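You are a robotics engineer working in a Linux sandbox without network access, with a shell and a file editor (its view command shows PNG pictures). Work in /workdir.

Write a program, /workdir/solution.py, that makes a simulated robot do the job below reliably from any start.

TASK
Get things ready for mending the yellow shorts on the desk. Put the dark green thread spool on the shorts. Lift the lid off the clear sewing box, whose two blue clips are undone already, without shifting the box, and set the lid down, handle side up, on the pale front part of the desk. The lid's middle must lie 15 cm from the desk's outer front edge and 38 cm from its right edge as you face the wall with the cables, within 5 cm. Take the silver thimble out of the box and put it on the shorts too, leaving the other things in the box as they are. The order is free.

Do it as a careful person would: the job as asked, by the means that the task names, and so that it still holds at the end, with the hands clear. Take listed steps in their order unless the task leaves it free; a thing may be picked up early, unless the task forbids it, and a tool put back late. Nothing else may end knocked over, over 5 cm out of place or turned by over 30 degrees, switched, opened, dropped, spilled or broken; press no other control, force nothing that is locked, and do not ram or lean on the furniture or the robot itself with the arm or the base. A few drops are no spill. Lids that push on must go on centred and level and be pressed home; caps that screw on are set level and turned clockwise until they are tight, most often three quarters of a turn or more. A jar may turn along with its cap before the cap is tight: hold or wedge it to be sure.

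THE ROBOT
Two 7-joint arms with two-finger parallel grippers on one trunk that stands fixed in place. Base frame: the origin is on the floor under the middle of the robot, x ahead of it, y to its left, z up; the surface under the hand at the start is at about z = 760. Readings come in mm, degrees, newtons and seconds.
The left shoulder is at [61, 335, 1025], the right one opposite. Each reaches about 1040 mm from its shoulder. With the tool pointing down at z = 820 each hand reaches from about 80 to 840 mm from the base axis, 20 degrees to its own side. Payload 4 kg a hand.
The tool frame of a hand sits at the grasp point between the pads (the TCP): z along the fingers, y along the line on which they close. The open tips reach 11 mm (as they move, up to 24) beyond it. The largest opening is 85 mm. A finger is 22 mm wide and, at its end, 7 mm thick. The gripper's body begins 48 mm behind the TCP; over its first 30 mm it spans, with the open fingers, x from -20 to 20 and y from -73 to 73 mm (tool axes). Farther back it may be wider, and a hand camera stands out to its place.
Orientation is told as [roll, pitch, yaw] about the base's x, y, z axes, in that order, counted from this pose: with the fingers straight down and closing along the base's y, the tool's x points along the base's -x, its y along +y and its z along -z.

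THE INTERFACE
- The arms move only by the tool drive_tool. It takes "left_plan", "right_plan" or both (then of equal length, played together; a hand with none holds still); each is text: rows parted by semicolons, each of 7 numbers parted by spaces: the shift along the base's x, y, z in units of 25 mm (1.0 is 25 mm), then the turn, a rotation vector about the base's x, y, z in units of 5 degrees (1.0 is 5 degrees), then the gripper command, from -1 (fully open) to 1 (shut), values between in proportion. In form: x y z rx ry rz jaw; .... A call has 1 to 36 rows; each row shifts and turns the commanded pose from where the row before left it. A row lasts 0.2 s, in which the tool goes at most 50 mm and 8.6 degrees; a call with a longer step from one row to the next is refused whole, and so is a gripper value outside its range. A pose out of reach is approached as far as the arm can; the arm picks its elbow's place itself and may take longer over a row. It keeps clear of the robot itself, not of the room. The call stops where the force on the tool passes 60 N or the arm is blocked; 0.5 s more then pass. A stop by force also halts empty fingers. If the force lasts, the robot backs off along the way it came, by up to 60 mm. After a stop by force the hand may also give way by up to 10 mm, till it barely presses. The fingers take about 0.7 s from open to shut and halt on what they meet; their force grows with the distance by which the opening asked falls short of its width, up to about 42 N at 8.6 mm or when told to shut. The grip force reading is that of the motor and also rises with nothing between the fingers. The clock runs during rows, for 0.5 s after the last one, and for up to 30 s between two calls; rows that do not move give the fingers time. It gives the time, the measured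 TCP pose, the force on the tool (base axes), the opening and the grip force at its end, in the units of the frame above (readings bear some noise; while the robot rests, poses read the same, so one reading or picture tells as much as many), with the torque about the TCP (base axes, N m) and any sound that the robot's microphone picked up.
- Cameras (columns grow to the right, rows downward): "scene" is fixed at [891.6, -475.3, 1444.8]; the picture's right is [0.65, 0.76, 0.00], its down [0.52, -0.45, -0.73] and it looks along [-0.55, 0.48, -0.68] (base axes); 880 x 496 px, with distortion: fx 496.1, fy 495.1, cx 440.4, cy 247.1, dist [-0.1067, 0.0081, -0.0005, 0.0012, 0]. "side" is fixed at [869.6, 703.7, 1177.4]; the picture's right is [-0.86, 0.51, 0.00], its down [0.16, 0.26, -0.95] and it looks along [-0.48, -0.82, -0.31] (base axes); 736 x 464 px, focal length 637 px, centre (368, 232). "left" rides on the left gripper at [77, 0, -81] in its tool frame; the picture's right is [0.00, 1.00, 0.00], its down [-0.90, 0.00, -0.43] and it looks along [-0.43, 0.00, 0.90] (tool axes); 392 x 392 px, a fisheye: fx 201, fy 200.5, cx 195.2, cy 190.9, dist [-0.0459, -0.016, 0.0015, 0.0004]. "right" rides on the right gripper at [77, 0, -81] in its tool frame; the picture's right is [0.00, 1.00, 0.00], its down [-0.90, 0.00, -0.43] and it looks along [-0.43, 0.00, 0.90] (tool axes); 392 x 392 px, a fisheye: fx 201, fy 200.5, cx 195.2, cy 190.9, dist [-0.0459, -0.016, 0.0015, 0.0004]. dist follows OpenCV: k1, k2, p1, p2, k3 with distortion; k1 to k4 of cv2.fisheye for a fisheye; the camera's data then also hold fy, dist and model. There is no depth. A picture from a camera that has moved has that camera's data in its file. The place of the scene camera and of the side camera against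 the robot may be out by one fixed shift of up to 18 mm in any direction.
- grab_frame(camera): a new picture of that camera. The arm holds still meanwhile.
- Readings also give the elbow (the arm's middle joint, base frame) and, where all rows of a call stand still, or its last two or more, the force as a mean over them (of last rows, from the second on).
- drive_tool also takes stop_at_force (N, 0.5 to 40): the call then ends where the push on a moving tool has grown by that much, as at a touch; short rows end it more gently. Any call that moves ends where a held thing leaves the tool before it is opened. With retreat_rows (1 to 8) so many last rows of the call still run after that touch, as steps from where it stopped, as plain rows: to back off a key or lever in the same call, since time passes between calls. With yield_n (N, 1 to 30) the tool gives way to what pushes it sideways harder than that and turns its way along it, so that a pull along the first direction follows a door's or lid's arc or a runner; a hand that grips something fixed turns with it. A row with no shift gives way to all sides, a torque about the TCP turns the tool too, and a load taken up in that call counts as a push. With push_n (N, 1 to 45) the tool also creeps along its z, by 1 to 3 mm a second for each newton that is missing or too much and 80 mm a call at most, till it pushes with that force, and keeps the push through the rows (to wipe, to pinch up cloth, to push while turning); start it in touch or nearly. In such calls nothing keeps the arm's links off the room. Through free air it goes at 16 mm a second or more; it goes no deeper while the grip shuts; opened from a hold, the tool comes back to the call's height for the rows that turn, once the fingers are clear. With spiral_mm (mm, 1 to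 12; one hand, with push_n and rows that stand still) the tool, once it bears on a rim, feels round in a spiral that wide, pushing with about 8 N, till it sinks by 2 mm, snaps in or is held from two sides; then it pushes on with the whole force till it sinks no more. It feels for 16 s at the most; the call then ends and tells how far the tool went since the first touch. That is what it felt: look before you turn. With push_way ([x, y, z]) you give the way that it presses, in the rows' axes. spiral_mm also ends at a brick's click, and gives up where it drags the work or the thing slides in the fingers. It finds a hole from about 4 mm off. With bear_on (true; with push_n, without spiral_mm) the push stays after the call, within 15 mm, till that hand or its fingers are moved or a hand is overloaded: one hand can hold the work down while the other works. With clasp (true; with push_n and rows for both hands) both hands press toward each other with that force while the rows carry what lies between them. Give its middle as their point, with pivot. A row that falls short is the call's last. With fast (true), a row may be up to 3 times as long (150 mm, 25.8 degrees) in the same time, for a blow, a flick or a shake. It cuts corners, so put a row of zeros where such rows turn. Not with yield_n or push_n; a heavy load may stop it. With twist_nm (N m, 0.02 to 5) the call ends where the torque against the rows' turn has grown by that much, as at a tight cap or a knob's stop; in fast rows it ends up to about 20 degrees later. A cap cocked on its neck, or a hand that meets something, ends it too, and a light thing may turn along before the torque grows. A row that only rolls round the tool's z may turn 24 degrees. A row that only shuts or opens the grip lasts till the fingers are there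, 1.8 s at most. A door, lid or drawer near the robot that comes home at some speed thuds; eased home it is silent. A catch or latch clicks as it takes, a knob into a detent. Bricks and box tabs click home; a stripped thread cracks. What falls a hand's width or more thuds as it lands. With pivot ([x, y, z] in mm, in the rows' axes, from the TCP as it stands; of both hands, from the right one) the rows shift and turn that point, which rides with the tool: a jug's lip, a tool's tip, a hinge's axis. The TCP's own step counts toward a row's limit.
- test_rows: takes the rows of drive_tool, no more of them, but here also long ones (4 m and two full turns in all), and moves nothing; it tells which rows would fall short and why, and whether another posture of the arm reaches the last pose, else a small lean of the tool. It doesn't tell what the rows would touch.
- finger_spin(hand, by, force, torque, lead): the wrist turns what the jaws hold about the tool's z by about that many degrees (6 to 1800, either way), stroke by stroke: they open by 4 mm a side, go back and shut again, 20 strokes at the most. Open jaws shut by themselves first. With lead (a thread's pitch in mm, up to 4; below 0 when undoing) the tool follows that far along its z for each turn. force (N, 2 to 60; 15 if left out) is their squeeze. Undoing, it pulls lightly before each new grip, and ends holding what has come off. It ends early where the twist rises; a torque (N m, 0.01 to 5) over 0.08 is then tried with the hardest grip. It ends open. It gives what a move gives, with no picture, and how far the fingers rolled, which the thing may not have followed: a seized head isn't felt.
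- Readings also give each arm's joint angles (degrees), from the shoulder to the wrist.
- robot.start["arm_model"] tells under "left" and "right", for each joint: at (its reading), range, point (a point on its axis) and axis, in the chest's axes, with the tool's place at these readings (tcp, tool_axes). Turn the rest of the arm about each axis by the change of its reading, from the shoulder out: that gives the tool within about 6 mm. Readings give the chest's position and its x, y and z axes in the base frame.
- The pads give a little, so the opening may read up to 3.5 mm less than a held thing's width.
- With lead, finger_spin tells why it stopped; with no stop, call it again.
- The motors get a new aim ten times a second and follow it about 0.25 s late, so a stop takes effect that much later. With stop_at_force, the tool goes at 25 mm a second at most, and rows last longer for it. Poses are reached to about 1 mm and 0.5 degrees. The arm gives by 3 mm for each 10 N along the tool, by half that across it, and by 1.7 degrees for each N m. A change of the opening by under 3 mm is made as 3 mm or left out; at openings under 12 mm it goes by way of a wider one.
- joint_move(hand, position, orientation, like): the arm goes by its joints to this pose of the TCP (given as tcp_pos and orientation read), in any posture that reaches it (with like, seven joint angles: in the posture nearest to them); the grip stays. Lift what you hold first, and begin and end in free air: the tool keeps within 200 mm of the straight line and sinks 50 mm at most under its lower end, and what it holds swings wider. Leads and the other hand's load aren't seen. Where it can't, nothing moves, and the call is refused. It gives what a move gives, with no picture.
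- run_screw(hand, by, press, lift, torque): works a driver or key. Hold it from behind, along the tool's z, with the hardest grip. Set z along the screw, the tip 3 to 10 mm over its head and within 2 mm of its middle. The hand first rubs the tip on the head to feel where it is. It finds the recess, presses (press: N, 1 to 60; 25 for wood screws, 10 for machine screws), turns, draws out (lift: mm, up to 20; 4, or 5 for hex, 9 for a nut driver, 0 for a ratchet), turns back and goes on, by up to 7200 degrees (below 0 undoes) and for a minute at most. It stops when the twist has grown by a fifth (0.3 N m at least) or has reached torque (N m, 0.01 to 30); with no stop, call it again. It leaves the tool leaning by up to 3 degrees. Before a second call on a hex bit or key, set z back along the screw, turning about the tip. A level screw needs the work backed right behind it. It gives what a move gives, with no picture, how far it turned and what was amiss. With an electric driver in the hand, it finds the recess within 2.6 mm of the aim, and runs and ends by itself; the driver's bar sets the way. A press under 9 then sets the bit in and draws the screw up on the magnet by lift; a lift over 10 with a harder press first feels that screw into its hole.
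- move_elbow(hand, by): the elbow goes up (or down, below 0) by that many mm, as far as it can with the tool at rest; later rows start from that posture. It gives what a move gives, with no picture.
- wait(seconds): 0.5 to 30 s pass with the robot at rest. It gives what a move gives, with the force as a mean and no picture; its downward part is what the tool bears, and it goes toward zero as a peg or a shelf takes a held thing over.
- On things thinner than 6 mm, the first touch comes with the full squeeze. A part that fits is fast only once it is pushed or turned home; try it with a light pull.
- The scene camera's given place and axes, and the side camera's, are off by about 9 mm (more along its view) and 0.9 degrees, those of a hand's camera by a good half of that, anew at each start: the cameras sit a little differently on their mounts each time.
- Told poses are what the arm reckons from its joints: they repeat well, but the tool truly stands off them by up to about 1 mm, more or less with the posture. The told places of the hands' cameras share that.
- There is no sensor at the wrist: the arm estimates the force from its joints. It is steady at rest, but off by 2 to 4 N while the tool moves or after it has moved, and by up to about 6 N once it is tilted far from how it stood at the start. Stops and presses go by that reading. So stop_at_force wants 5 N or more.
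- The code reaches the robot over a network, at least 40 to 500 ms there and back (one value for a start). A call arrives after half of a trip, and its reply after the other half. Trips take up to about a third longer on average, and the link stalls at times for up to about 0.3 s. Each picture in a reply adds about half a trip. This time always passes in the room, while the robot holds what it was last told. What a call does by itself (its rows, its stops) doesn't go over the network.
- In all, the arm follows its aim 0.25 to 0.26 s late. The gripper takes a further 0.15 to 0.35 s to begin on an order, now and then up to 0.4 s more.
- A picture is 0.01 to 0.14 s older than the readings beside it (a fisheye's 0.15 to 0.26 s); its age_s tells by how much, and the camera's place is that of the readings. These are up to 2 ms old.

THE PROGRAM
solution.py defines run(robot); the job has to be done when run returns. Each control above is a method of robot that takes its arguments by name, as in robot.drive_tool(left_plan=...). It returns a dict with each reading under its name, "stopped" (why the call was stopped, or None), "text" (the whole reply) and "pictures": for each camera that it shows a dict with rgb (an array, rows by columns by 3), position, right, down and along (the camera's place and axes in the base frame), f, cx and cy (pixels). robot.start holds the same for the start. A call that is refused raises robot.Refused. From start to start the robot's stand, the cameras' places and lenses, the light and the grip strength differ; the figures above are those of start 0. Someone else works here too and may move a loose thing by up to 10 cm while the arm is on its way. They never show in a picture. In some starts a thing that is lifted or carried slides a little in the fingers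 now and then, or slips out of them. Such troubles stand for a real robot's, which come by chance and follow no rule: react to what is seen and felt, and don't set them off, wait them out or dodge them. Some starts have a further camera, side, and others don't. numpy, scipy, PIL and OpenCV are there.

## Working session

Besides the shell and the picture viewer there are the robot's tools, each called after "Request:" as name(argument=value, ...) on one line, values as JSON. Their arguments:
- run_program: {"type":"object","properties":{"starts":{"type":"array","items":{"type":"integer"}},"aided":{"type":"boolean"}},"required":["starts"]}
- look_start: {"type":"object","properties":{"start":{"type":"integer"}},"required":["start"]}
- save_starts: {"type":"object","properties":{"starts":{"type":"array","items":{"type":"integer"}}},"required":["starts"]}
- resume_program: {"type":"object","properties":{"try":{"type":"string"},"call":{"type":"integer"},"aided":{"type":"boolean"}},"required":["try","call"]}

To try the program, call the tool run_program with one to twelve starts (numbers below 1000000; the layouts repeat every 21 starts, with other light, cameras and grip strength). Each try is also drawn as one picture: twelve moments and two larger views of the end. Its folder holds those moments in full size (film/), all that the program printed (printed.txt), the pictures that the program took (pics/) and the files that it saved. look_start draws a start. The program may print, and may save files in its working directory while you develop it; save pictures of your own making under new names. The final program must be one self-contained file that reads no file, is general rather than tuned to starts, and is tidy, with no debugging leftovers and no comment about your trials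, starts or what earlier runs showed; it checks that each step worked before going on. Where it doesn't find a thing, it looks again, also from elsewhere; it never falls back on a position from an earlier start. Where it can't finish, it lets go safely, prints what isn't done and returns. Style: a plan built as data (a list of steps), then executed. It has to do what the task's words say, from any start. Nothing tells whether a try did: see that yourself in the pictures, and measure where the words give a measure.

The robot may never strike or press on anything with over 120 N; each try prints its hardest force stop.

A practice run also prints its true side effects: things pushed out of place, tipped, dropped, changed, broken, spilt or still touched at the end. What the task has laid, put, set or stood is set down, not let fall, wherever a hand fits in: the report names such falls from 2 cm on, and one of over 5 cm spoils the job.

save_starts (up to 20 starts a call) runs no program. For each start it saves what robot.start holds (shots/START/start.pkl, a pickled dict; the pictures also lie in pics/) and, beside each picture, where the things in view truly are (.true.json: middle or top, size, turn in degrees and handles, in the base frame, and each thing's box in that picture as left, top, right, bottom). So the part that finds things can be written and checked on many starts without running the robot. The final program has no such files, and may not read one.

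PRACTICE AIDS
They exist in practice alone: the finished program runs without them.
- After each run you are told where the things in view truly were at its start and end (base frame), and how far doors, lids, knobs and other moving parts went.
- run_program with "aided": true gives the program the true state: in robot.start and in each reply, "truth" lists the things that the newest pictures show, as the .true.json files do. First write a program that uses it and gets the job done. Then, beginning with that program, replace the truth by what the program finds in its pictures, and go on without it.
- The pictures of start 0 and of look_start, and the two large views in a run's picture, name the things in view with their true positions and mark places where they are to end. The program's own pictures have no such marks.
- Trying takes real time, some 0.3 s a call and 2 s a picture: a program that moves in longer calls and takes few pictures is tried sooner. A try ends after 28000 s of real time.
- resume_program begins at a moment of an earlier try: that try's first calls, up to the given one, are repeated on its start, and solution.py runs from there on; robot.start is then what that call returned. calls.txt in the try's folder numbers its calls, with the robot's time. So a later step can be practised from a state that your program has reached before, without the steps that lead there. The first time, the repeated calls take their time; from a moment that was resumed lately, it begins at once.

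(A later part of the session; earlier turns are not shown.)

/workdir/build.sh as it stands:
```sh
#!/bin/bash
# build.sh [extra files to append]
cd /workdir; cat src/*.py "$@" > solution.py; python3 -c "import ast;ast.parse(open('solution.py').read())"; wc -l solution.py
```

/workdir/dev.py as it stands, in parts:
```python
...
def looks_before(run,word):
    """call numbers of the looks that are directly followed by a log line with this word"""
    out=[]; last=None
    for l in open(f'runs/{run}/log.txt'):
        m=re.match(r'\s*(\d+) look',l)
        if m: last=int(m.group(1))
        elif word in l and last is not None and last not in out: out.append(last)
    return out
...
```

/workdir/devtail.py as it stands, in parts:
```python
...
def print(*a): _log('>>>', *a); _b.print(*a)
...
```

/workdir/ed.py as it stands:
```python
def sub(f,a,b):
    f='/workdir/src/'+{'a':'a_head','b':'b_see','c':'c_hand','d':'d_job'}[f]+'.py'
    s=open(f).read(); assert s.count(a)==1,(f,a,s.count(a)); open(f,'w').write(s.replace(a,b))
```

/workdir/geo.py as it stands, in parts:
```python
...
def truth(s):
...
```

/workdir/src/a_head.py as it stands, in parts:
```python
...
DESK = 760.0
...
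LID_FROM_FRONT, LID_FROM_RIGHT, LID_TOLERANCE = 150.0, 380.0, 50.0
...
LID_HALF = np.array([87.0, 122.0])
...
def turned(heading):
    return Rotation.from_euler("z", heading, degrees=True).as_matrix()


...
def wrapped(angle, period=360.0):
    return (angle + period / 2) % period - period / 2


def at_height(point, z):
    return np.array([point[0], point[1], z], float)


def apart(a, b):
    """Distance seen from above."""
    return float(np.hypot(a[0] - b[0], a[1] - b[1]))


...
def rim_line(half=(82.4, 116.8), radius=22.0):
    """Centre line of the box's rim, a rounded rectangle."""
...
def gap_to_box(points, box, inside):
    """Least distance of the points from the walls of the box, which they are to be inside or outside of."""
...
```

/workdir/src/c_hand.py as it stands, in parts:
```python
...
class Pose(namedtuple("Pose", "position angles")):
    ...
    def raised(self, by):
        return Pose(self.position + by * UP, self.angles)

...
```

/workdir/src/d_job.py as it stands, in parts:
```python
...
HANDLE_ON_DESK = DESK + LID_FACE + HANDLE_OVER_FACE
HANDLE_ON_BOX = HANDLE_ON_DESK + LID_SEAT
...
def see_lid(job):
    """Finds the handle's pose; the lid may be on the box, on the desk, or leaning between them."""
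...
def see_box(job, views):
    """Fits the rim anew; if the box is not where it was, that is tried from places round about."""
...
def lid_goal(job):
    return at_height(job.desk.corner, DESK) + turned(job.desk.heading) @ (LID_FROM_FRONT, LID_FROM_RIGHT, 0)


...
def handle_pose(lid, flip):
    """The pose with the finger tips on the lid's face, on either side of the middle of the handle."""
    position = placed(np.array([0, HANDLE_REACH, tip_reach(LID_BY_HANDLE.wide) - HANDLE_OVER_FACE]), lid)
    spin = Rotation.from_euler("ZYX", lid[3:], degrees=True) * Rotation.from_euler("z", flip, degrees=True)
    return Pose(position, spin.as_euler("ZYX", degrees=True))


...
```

```bash
cd /workdir && for s in 22 23 24 25; do echo == $s; grep -E 'mount=\[|find_desk' runs/011_start$s/log.txt | grep -vE 'Fit\(\[\[[^]]*\]\] ' | cut -c1-230; done; awk '/===== the lid/{c++} c==1' runs/011_start22/log.txt | head -42 | cut -c1-220
```

```text
== 22
      fit_outlines -> Fit([[518.6, 199.3, 853.0, -1.3, 0.0, 0.0], [519.1, 199.7, 843.0, -0.1, 0.0, 0.0]] mount=[3.8, 1.44, -9.51, -0.68, -0.73, 0.26] matched=[[100, 100, 68, 77], [82, 86, 82, 75]])  (0.2s)
      fit_outlines -> Fit([[518.4, 200.0, 853.0, -1.4, 0.0, 0.0], [518.7, 200.2, 843.0, -0.2, 0.0, 0.0]] mount=[-1.32, -8.68, 7.15, -0.3, 0.22, -0.22] matched=[[100, 95, 100, 100], [86, 86, 82, 73]])  (0.2s)
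      find_desk -> Desk(corner=([ 344.1, -501. ]), heading=(0.11325658258373136))  (0.1s)
      find_desk -> Desk(corner=([ 344.8, -497. ]), heading=(-0.09949405462698772))  (0.0s)
== 23
      fit_outlines -> Fit([[518.6, 149.9, 853.0, -1.1, 0.0, 0.0], [519.0, 150.4, 843.0, -0.3, 0.0, 0.0]] mount=[3.15, -5.54, 5.63, -0.17, 0.66, -0.04] matched=[[100, 100, 68, 68], [85, 90, 81, 75]])  (0.2s)
      fit_outlines -> Fit([[519.0, 150.6, 853.0, -1.4, 0.0, 0.0], [519.3, 151.2, 843.0, 0.0, 0.0, 0.0]] mount=[-1.45, 1.4, -3.53, -0.07, 0.36, -0.1] matched=[[100, 97, 100, 100], [92, 89, 75, 78]])  (0.1s)
      find_desk -> Desk(corner=([ 349.4, -547.1]), heading=(0.056190409604923865))  (0.0s)
      find_desk -> Desk(corner=([ 346.3, -546.7]), heading=(-0.07831891360076292))  (0.0s)
== 24
      fit_outlines -> Fit([[469.9, 249.5, 853.0, -0.5, 0.0, 0.0], [470.1, 250.2, 843.0, -0.3, 0.0, 0.0]] mount=[3.76, -3.53, 6.0, -0.27, -0.42, 0.2] matched=[[100, 100, 65, 72], [81, 84, 58, 71]])  (0.1s)
      fit_outlines -> Fit([[470.5, 248.8, 853.0, -0.4, 0.0, 0.0], [470.3, 249.2, 843.0, -0.3, 0.0, 0.0]] mount=[-1.8, 0.89, 1.18, 0.11, 0.2, 0.41] matched=[[100, 100, 100, 100], [86, 86, 65, 72]])  (0.1s)
      find_desk -> Desk(corner=([ 295.1, -446.5]), heading=(-0.48092749433260035))  (0.0s)
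      find_desk -> Desk(corner=([ 294. , -448.5]), heading=(-0.2540390235403652))  (0.0s)
== 25
      fit_outlines -> Fit([[469.7, 149.8, 853.0, -0.9, 0.0, 0.0], [470.0, 150.4, 843.0, -0.2, 0.0, 0.0]] mount=[1.81, -3.73, -3.19, -0.27, 0.16, 0.56] matched=[[100, 100, 61, 70], [78, 77, 65, 73]])  (0.2s)
      fit_outlines -> Fit([[469.1, 149.7, 853.0, -0.8, 0.0, 0.0], [469.2, 150.5, 843.0, 0.0, 0.0, 0.0]] mount=[7.46, -3.22, 1.5, 0.49, 0.11, 0.08] matched=[[100, 97, 100, 100], [73, 88, 53, 76]])  (0.2s)
      find_desk -> Desk(corner=([ 295.1, -544.4]), heading=(0.010412845875052004))  (0.1s)
      find_desk -> Desk(corner=([ 294.8, -546.5]), heading=(0.05170142445323444))  (0.0s)
===== the lid lies at its place on the desk
 51 drive l t103 [ 518.9  199.1 1020.2] [164   0   0] w84.8 g0 F[-0.3 -0.7 -0.3] J[  6  25 -14  80   6  76  -4]   
 52 look left   
      find_handle -> ([518.4, 200. , 853. ,   0. ,   0. ,   0. ])  (1.4s)
 53 drive l t108 [522.9 217.2 963. ] [78  0  0] w84.8 g0 F[-0.7 -0.3  0.4] J[ -8  31 -34  87  18  68  72]   
 54 look left   
 55 drive l t112 [501.9 205.1 962.6] [164   0   0] w84.8 g0 F[0.5 1.5 0.1] J[  6  26 -13  90   6  65  -5]   
 56 look left   
 57 drive l t115 [511.4 183.3 962.7] [-111    0    0] w84.8 g0 F[-1.2  0.   0.7] J[ 22  26   7  88  -3  66 -84]   
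 58 look left   
      fit_outlines -> Fit([[518.5, 198.9, 851.1, -1.1, -0.3, 4.2]] mount=None matched=[[100, 100, 100]])  (0.1s)
      fit_outlines -> Fit([[518.5, 199.0, 853.0, -1.5, 0.0, 0.0]] mount=None matched=[[100, 100, 100]])  (0.0s)
 59 drive l t118 [520.2 241.1 923.3] [178   0   0] w22.1 g0 F[-2.5  0.   0.4] J[  5  29  -9  92   5  59 -14]   
 60 look left   
      fit_outlines -> Fit([[517.8, 199.2, 853.0, -1.5, 0.0, 0.0]] mount=None matched=[[59]])  (0.0s)
 61 drive l t120 [518.4 241.1 887.3] [178   0   0] w22.1 g0 F[-2.5  1.2  1.8] J[  5  31  -9  96   5  53 -14]   
 62 drive! l t124 [518.7 240.7 873.2] [179   0   0] w22.1 g0 F[-1.7 -0.3  0.2] J[  5  33  -8  97   6  51 -15] stopped in row 13 (left hand): the force on the tool changed by as much as was asked; the commanded pose now l
 63 drive! l t125 [518.8 240.7 873.2] [178   0   0] w22.1 g0 F[ 0.  -0.4  1.2] J[  5  33  -8  97   6  51 -14] stopped in row 5 (left hand): the force on the tool changed by as much as was asked; the commanded pose now li
 64 drive l t126 [519.  240.7 874. ] [178   0   0] w22.1 g0 F[-0.2 -0.3 -0.5] J[  5  32  -8  97   6  51 -14]   
 65 drive l t128 [519.3 240.7 874.1] [179   0   0] w8.1 g34 F[ 0.2 -1.  -0.9] J[  5  32  -8  97   6  51 -14]   lid [519, 198, 847] y-2 t0; thimble [567, 129, 775] y0 t0; handle [520, 226, 853] now0.1; box [519, 199, 802]
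 66 drive l t130 [518.6 240.9 904.3] [178   0   0] w8.1 g34 F[-1.7  0.1 -3.6] J[  5  30  -9  95   5  56 -14]   lid [518, 198, 877] y-3 t0; thimble [566, 129, 775] y-1 t0; handle [519, 227, 883] now0.0; box [518, 199, 802
 67 look left   
      handle_sag -> (2.171942184082169)  (0.0s)
 68 drive l t131 [518.7 240.9 906. ] [178   0   0] w8.1 g34 F[-2.9  0.  -2.7] J[  5  30  -9  94   5  56 -14]   lid [518, 198, 879] y-3 t0; handle [519, 227, 885] now0.0
 69 drive l t135 [494.2 -78.5 905.7] [180   0   0] w8.1 g34 F[ 0.6  0.1 -0.5] J[ 40  46  -7  64   5  71 -46]   lid [495, -121, 878] y-1 t0; handle [495, -93, 885] now0.1
 70 drive l t138 [494.2 -77.5 814.6] [180   0   0] w8.1 g34 F[-1.1  0.7  0.3] J[ 40  52  -6  70   6  59 -47]   lid [495, -120, 787] y-1 t1; handle [495, -91, 793] now0.1
 71 drive! l t140 [494.8 -77.9 797.1] [180   0   0] w8.1 g34 F[-1.9  0.5  4.4] J[ 40  53  -6  71   6  57 -47]   lid [495, -120, 770] y-1 t0; handle [496, -92, 776] now-0.0
 72 drive l t141 [494.8 -77.7 796.1] [180   0   0] w21.3 g1 F[-1.1 -0.8  3.5] J[ 40  53  -6  71   6  56 -47]   lid [495, -124, 770] y-1 t0; handle [495, -96, 776] now-0.0
 73 drive l t143 [494.  -77.1 829.7] [180   0   0] w20.7 g0 F[ 1.2  0.  -2.4] J[ 40  50  -6  70   6  60 -47]   
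 74 drive l t145 [494.6 -77.4 904.9] [180   0   0] w20.7 g0 F[-1.  -0.2 -3. ] J[ 40  46  -7  64   5  71 -46]   
 75 drive l t148 [ 493.5 -119.7  943.1] [134   0   0] w85.1 g0 F[-1.5  1.2 -1.1] J[ 40  50 -16  50  12  81  -6]   
 76 look left   
      find_handle -> ([ 495.4, -123.6,  776. ,    0. ,    0. ,    0. ])  (1.4s)
 77 drive l t153 [ 506.5 -110.9  905. ] [48  0  0] w85.1 g0 F[-1.6  1.1  0.5] J[ 32  54 -34  53  28  79  72]   
 78 look left   
 79 drive l t156 [ 484.3 -110.5  904.5] [133   0   0] w85.1 g0 F[ 0.3  0.7 -1.2] J[ 39  49 -16  59  12  73  -7]   
 80 look left   
 81 drive l t160 [ 482.4 -134.1  904.1] [-142    0    0] w85.1 g0 F[-1.8  1.9 -1.4] J[ 48  50   2  54  -2  76 -85]   
 82 look left   
      fit_outlines -> Fit([[493.4, -125.1, 774.7, -2.2, -0.3, 3.2]] mount=None matched=[[100, 100, 100]])  (0.1s)
      fit_outlines -> Fit([[493.4, -124.9, 776.0, -2.3, 0.0, 0.0]] mount=None matched=[[100, 100, 100]])  (0.0s)
===== the thimble is on the shorts
```

```bash
cd /workdir && awk '/===== the green/{c++} c==1' runs/010_start12/log.txt | head -36 | cut -c1-200; python3 -c "
from geo import *
print(truth(0)['desk top'])"
```

```text
===== the green spool lies on the shorts
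      find_shorts -> None  (0.0s)
      find_shorts -> Shorts([615.2 108.7 763. ])  (0.0s)
 58 drive r t121 [ 584.9   84.9 1014.4] [-142   15    0] w85.1 g0 F[ 0.1  1.9 -0.2] J[ 31  42 -17  54  13  70  -7]   
 59 look right   
      find_shorts -> Shorts([614.3 120.  763. ])  (0.0s)
      find_spool -> Spool(centre=([738.8, -72.3, 772.5]), heading=(-8.706993023905241))  (0.1s)
 60 drive r t123 [700.6 -87.5 974.2] [-158   15    0] w85.1 g0 F[-0.5  0.2  1.9] J[ 15  46 -13  54  10  66  -4]   
 61 look right   
      find_spool -> Spool(centre=([744.6, -68.5, 772.5]), heading=(-17.015612591406963))  (0.0s)
      choose -> Choice(left [738.  -66.5 784.5] [163.  30.   0.] 85.0)  (0.0s)
 62 joint r t126 [ 429.4 -470.2 1080.8] [160   0   0] w85.1 g0 F[0.1 0.6 0.5] J[-21  12   0  87   0  81   1]   
 63 drive l t130 [737.6 -66.6 904.4] [163  30   0] w85.1 g0 F[-1.5  2.7  0. ] J[ 31  54  -7  55  21  43 -28]   
 64 look left   
      find_spool -> Spool(centre=([754.5, -56.2, 772.5]), heading=(-15.920308190253621))  (0.0s)
>>> While seeing to it that the green spool lies on the shorts: the spool is no longer where it was.
 65 drive l t133 [ 619.7  117.6 1018. ] [159   5   0] w85.1 g0 F[-1.5  1.5  0.4] J[ 12  39 -18  57  12  80  -6]   
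 66 look left   
      find_shorts -> Shorts([626.9 107.4 763. ])  (0.0s)
 67 drive l t135 [689.  -20.  963.2] [150  25   0] w85.1 g0 F[-1.3 -1.6  0.9] J[ 21  44 -18  63  17  50 -10]   
 68 look left   
      find_spool -> Spool(centre=([759.4, -59.4, 772.5]), heading=(-15.90822189300421))  (0.0s)
      choose -> Choice(left [752.7 -57.5 784.5] [164.1  30.    0. ] 85.0)  (0.0s)
 69 drive l t137 [753.1 -57.4 905.9] [164  30   0] w85.1 g0 F[-1.   0.   0.2] J[ 30  55  -7  52  20  45 -27]   
 70 look left   
      find_spool -> Spool(centre=([752.4, -57.5, 772.5]), heading=(-15.449260258092664))  (0.0s)
      choose -> Choice(left [745.8 -55.6 784.5] [164.6  30.    0. ] 85.0)  (0.0s)
 71 drive l t139 [745.8 -55.1 829.1] [165  30   0] w85.1 g0 F[-1.   0.2  1.2] J[ 31  59  -4  59  21  35 -31]   
 72 look left   
      find_spool -> Spool(centre=([752.7, -57.5, 772.5]), heading=(-15.640422302688464))  (0.0s)
      choose -> Choice(left [746.1 -55.7 784.5] [164.4  30.    0. ] 85.0)  (0.0s)
 73 drive l t140 [746.4 -55.7 814.6] [164  30   0] w85.1 g0 F[-1.2  0.1  0.6] J[ 31  60  -4  59  21  33 -31]   
 74 drive! l t143 [746.3 -56.  784.3] [165  30   0] w85.1 g0 F[-0.2  0.3 -0.1] J[ 31  62  -4  60  24  31 -34]   
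      free_spot -> ([609.8,  59.3, 763. ])  (0.0s)
 75 drive l t144 [746.1 -56.5 785.1] [165  30   0] w58.1 g27 F[-0.9 -1.5  1.9] J[ 31  62  -4  60  24  31 -34]   spool [757, -60, 772] y-16 t90
      choose -> Choice(left [610.1  58.4 789.7] [163.3   0.    0.2] 85.0)  (0.0s)
{'name': 'desk top', 'top': [648.0, 74.0, 760.0], 'size': [1244.0, 885.0], 'yaw': -90.0}
```

```bash
cd /workdir && cat > lg.py <<'EOF'
import sys,re
# lg.py run word [occurrence] : compact log of one step
run,word=sys.argv[1:3]; occ=int(sys.argv[3]) if len(sys.argv)>3 else 1
c=0; on=False
for l in open(f'runs/{run}/log.txt'):
    if l.startswith('====='):
        on=False
        if word in l: c+=1; on=c==occ
    if on:
        l=re.sub(r' J\[[^]]*\]','',l.rstrip()); l=re.sub(r'stopped in row (\d+) \([a-z ]*\): the force on the tool changed.{0,90}?(lies|li|l|now|w l)\b',r'TOUCH\1',l)
        l=re.sub(r'\s+',' ',l).replace('[ ','[').replace(' mount=None','').replace('fit_outlines -> ','')
        l=re.sub(r' \(\d+\.\ds\)','',l)
        if re.match(r' ?\d+ look \w+ ?$',l): continue
        print(l[:230])
EOF
python3 lg.py 011_start23 'the lid' | sed -n 9,24p; python3 lg.py 011_start23 'green' | sed -n 14,34p;  python3 lg.py 011_start23 'thimble' | sed -n 1,50p
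```

```text
 60 drive r t123 [429.6 -469.9 1080. ] [160 0 0] w85.3 g0 F[0.3 1. -0.2]
 61 joint r t124 [429.7 -469.6 1080. ] [160 0 0] w85.3 g0 F[0.3 1. -0.1]
 62 drive l t127 [519.8 190.9 922.9] [179 0 0] w21.6 g0 F[-0.5 0.4 1.9]
 Fit([[517.9, 150.1, 853.0, -1.2, 0.0, 0.0]] matched=[[65]])
 64 drive l t129 [519.4 192.5 886.9] [179 0 0] w21.6 g0 F[0.9 -0.1 2.7]
 65 drive! l t132 [518.9 191.6 873.1] [179 0 0] w21.6 g0 F[1.3 1.1 3.6] TOUCH12 l
 66 drive! l t134 [518.9 191.4 873.1] [179 0 0] w21.6 g0 F[1. 0.7 4.1] TOUCH6 li
 67 drive l t134 [518.9 191.2 874.1] [179 0 0] w21.6 g0 F[1.4 0.8 2.1]
 68 drive l t136 [519. 191.2 874.1] [179 0 0] w8.1 g24 F[1.6 0.8 2.1] lid [519, 149, 847] y-1 t0; handle [520, 177, 853] now0.0
 69 drive l t138 [519.5 191.6 904.2] [179 0 0] w8.1 g25 F[0.6 0. -0.1] lid [519, 149, 877] y-2 t0; handle [520, 178, 883] now0.0
 handle_sag -> (6.492030299169581)
 71 drive l t139 [518.8 191.6 910.7] [179 0 0] w8.1 g24 F[2.1 0.7 0.7] lid [519, 150, 883] y-2 t0; handle [520, 178, 889] now0.0
 72 drive l t143 [497.7 -125.9 910.1] [-180 0 0] w8.1 g24 F[1.7 0.8 1. ] lid [499, -168, 883] y-1 t0; handle [499, -140, 889] now0.3
 73 drive l t146 [498.2 -125.3 818.8] [-180 0 0] w8.1 g24 F[2.8 0.2 1.4] lid [499, -167, 786] y-1 t1; handle [499, -139, 797] now6.7
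 74 drive! l t149 [498.6 -125.4 796.1] [-180 0 0] w8.1 g24 F[0.9 0.5 3.1] TOUCH12 l lid [499, -167, 770] y-1 t0; handle [500, -139, 776] now0.4
 75 drive l t150 [498.7 -125.3 796.9] [-180 0 0] w8.1 g24 F[0.7 0.3 1.3] lid [499, -167, 771] y-1 t0; handle [500, -139, 777] now0.5
 choose -> Choice(right [892.7 -112.2 783.1] [164.9 50. 0. ] 85.0)
 34 drive r t78 [892.3 -112. 905.4] [165 50 0] w85.3 g0 F[0.6 -2.8 0.6]
 find_spool -> Spool(centre=([905. , -117.4, 772.5]), heading=(-15.757610378781592))
 choose -> Choice(right [892.8 -113.9 783.1] [164.2 50. 0. ] 85.0)
 36 drive r t80 [892.6 -114.5 827.9] [164 50 0] w85.3 g0 F[1.7 -0.3 1. ]
 find_spool -> Spool(centre=([905.1, -117. , 772.5]), heading=(-15.971326459051852))
 choose -> Choice(right [892.9 -113.5 783.1] [164. 50. 0.] 85.0)
 38 drive r t82 [892.8 -113.1 813.2] [164 50 1] w85.3 g0 F[1.4 0.8 0.3]
 39 drive! r t84 [892.7 -113.7 782.9] [164 50 0] w85.3 g0 F[3. 0.1 1.6]
 free_spot -> ([758. , 0.7, 765.5])
 40 drive r t86 [892.7 -113.7 783.1] [164 50 0] w58.1 g24 F[2.9 0. 1.6]
 choose -> Choice(right [751.2 -1.4 793. ] [195.7 25. -0.2] 85.0)
 41 drive r t88 [893.1 -114.5 829.4] [164 50 0] w58.1 g24 F[0.1 -0.3 -1.5] spool [903, -119, 818] y-16 t90
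 42 drive r t91 [751.7 -1.1 829.4] [-164 25 0] w58.1 g24 F[0.4 0. 0.4] spool [755, -1, 813] y-164 t90
 43 drive r t92 [750.9 -0.7 817.3] [-165 25 0] w58.1 g24 F[0.1 -0.4 -1.4] spool [755, -1, 799] y-165 t90
 44 drive! r t95 [750.9 -1.8 795. ] [-164 25 0] w58.1 g24 F[1.2 -0.3 3.3] spool [755, -2, 775] y-164 t90; shorts [769, 48, 765]
 45 drive r t96 [751. -1.8 793.9] [-164 25 0] w71.3 g0 F[0.5 -0.2 -0.3] spool [753, -2, 776] y-161 t89
 46 drive r t98 [750.4 -1.6 829. ] [-164 25 0] w71.3 g0 F[0.1 -2.5 -1. ] spool [752, -2, 775] y-157 t89
 47 drive r t100 [750.9 -1.9 904.9] [-164 25 0] w71.3 g0 F[0.1 0.4 -1.2]
 48 drive r t102 [699.6 8. 1003.4] [-152 25 0] w85.3 g0 F[-0.4 -1.1 -0.6]
 find_shorts -> Shorts([776.1 50.5 763. ])
===== the thimble is on the shorts
 87 drive l t173 [719.6 73. 1010.5] [158 20 0] w85.3 g0 F[0.4 -1.7 0.6]
 find_shorts -> Shorts([773.4 41.7 763. ])
 89 drive l t178 [520.7 154.2 917.2] [73 0 0] w85.3 g0 F[0.7 -1.6 2.4]
 91 drive l t181 [516.6 152.8 917. ] [158 0 0] w85.3 g0 F[-0.1 0.6 0.4]
 93 drive l t184 [517.5 147.9 916.7] [-117 0 0] w85.3 g0 F[1.7 0.2 2.4]
 Fit([[518.7, 150.3, 843.0, -0.4, 0.0, 0.0]] matched=[[83, 63, 68]])
 find_thimble -> (0.8315314910582774, ([567.2, 81.8]))
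 choose -> Choice(left [554. 91.4 794.2] [153.4 40. 6. ] 42.0)
 free_spot -> ([777.5, 81.1, 765.5])
 95 drive l t190 [553.1 91.2 905.1] [154 40 6] w42.1 g0 F[0.4 1.8 1.7]
 96 drive l t192 [554.8 91.4 833.7] [153 40 6] w42.1 g0 F[-0.3 0.9 3.2]
 98 drive! l t195 [553.4 91.2 793.7] [154 40 6] w42.1 g0 F[0.9 0.4 2.6]
 99 drive l t197 [553.4 91.2 793.8] [154 40 6] w15.9 g18 F[1.3 -0.2 3. ] thimble [568, 81, 776] y3 t5
 choose -> Choice(left [762.6 88.8 795.3] [160.5 39.7 6.1] 42.0)
100 drive l t200 [553.7 91.8 897.7] [154 40 6] w15.9 g17 F[0.1 0.8 1. ] thimble [569, 81, 879] y3 t5
101 drive l t203 [763.1 88. 896.1] [160 40 6] w15.9 g17 F[0.2 1.3 1.7] thimble [779, 79, 878] y10 t5
102 drive l t205 [762.2 88.6 820.1] [160 40 6] w15.9 g18 F[0.3 0.4 1.5] thimble [778, 80, 802] y10 t5
103 drive! l t208 [762.6 88.7 795.7] [160 40 6] w15.9 g17 F[1.7 0.7 3.4] spool [749, -3, 775] y13 t90; thimble [779, 80, 777] y10 t5
104 drive l t209 [762.5 88.7 795.7] [160 40 6] w29.2 g0 F[1.7 0.8 3.3] thimble [773, 80, 777] y24 t15
105 drive l t211 [762.3 88.3 830.6] [160 40 6] w29.2 g0 F[0.2 1.1 0.8]
106 drive l t213 [762. 88.9 904.6] [160 40 6] w29.2 g0 F[0.1 1.7 1.1]
107 drive l t215 [718.5 64.7 1010.2] [158 20 0] w84.8 g0 F[-0.5 1.3 1.1]
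 find_shorts -> Shorts([773.8 41.3 763. ])
109 drive l t219 [724.3 100.8 907.5] [76 0 -15] w84.8 g0 F[2. -0.1 0.7]
111 drive l t224 [721.2 102.9 905.7] [161 15 0] w84.8 g0 F[0.3 0. 1.2]
113 drive l t228 [724.8 101.3 906.8] [-114 0 15] w84.8 g0 F[1.9 0.2 2.6]
 find_thimble -> (0.7269921673544435, ([773.2, 80.6]))
```

```bash
cd /workdir && cat > e1.py <<'EOF'
from ed import sub
sub('d','''    if job.lid[2] == HANDLE_ON_BOX and apart(job.lid, job.box) > 5:
        see_box(job, views)
''','''    if job.lid[2] == HANDLE_ON_BOX:
        job.box[:2] = job.lid[:2]
        job.box[3] += wrapped(job.lid[3] - job.box[3], 180)
        see_box(job, views)
        job.lid[3] += wrapped(job.box[3] - job.lid[3], 180)
''')
sub('d','handle_pose(goal, flip).raised(-2), level + sag','handle_pose(goal, flip), level + sag')
sub('d','''def lid_goal(job):
    return at_height(job.desk.corner, DESK) + turned(job.desk.heading) @ (LID_FROM_FRONT, LID_FROM_RIGHT, 0)


def lid_is_in_place(job):
    see_lid(job)
    return abs(job.lid[2] - HANDLE_ON_DESK) < 8 and apart(job.lid, lid_goal(job)) < LID_TOLERANCE - 12


def place_for_lid(job):
    """The lid's goal, or the nearest place to it that is clear of the box."""
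    goal = lid_goal(job)
    corners = rim_line(LID_HALF) @ turned(job.desk.heading).T
    away = at_height(goal - job.box[:3], 0) / apart(goal, job.box)
    for shift in range(0, 33, 4):
        if gap_to_box(corners + goal + shift * away, job.box, inside=False) > 12:
            break
    return goal + shift * away
''','''def place_for_lid(job):
    """The place asked for or, within the tolerance, the nearest one to it that is clear of the box."""
    axes = turned(job.desk.heading)
    goal = at_height(job.desk.corner, DESK) + axes @ (LID_FROM_FRONT, LID_FROM_RIGHT, 0)
    away = at_height(goal - job.box[:3], 0) / apart(goal, job.box)
    for shift in np.linspace(0, 0.6 * LID_TOLERANCE, 7):
        if gap_to_box(rim_line(LID_HALF) @ axes.T + goal + shift * away, job.box, inside=False) > 12:
            break
    return goal + shift * away


def lid_is_in_place(job):
    see_lid(job)
    return abs(job.lid[2] - HANDLE_ON_DESK) < 8 and apart(job.lid, place_for_lid(job)) < 0.4 * LID_TOLERANCE
''')
EOF
python3 e1.py && ./build.sh devtail.py
```

```text
1152 solution.py
```

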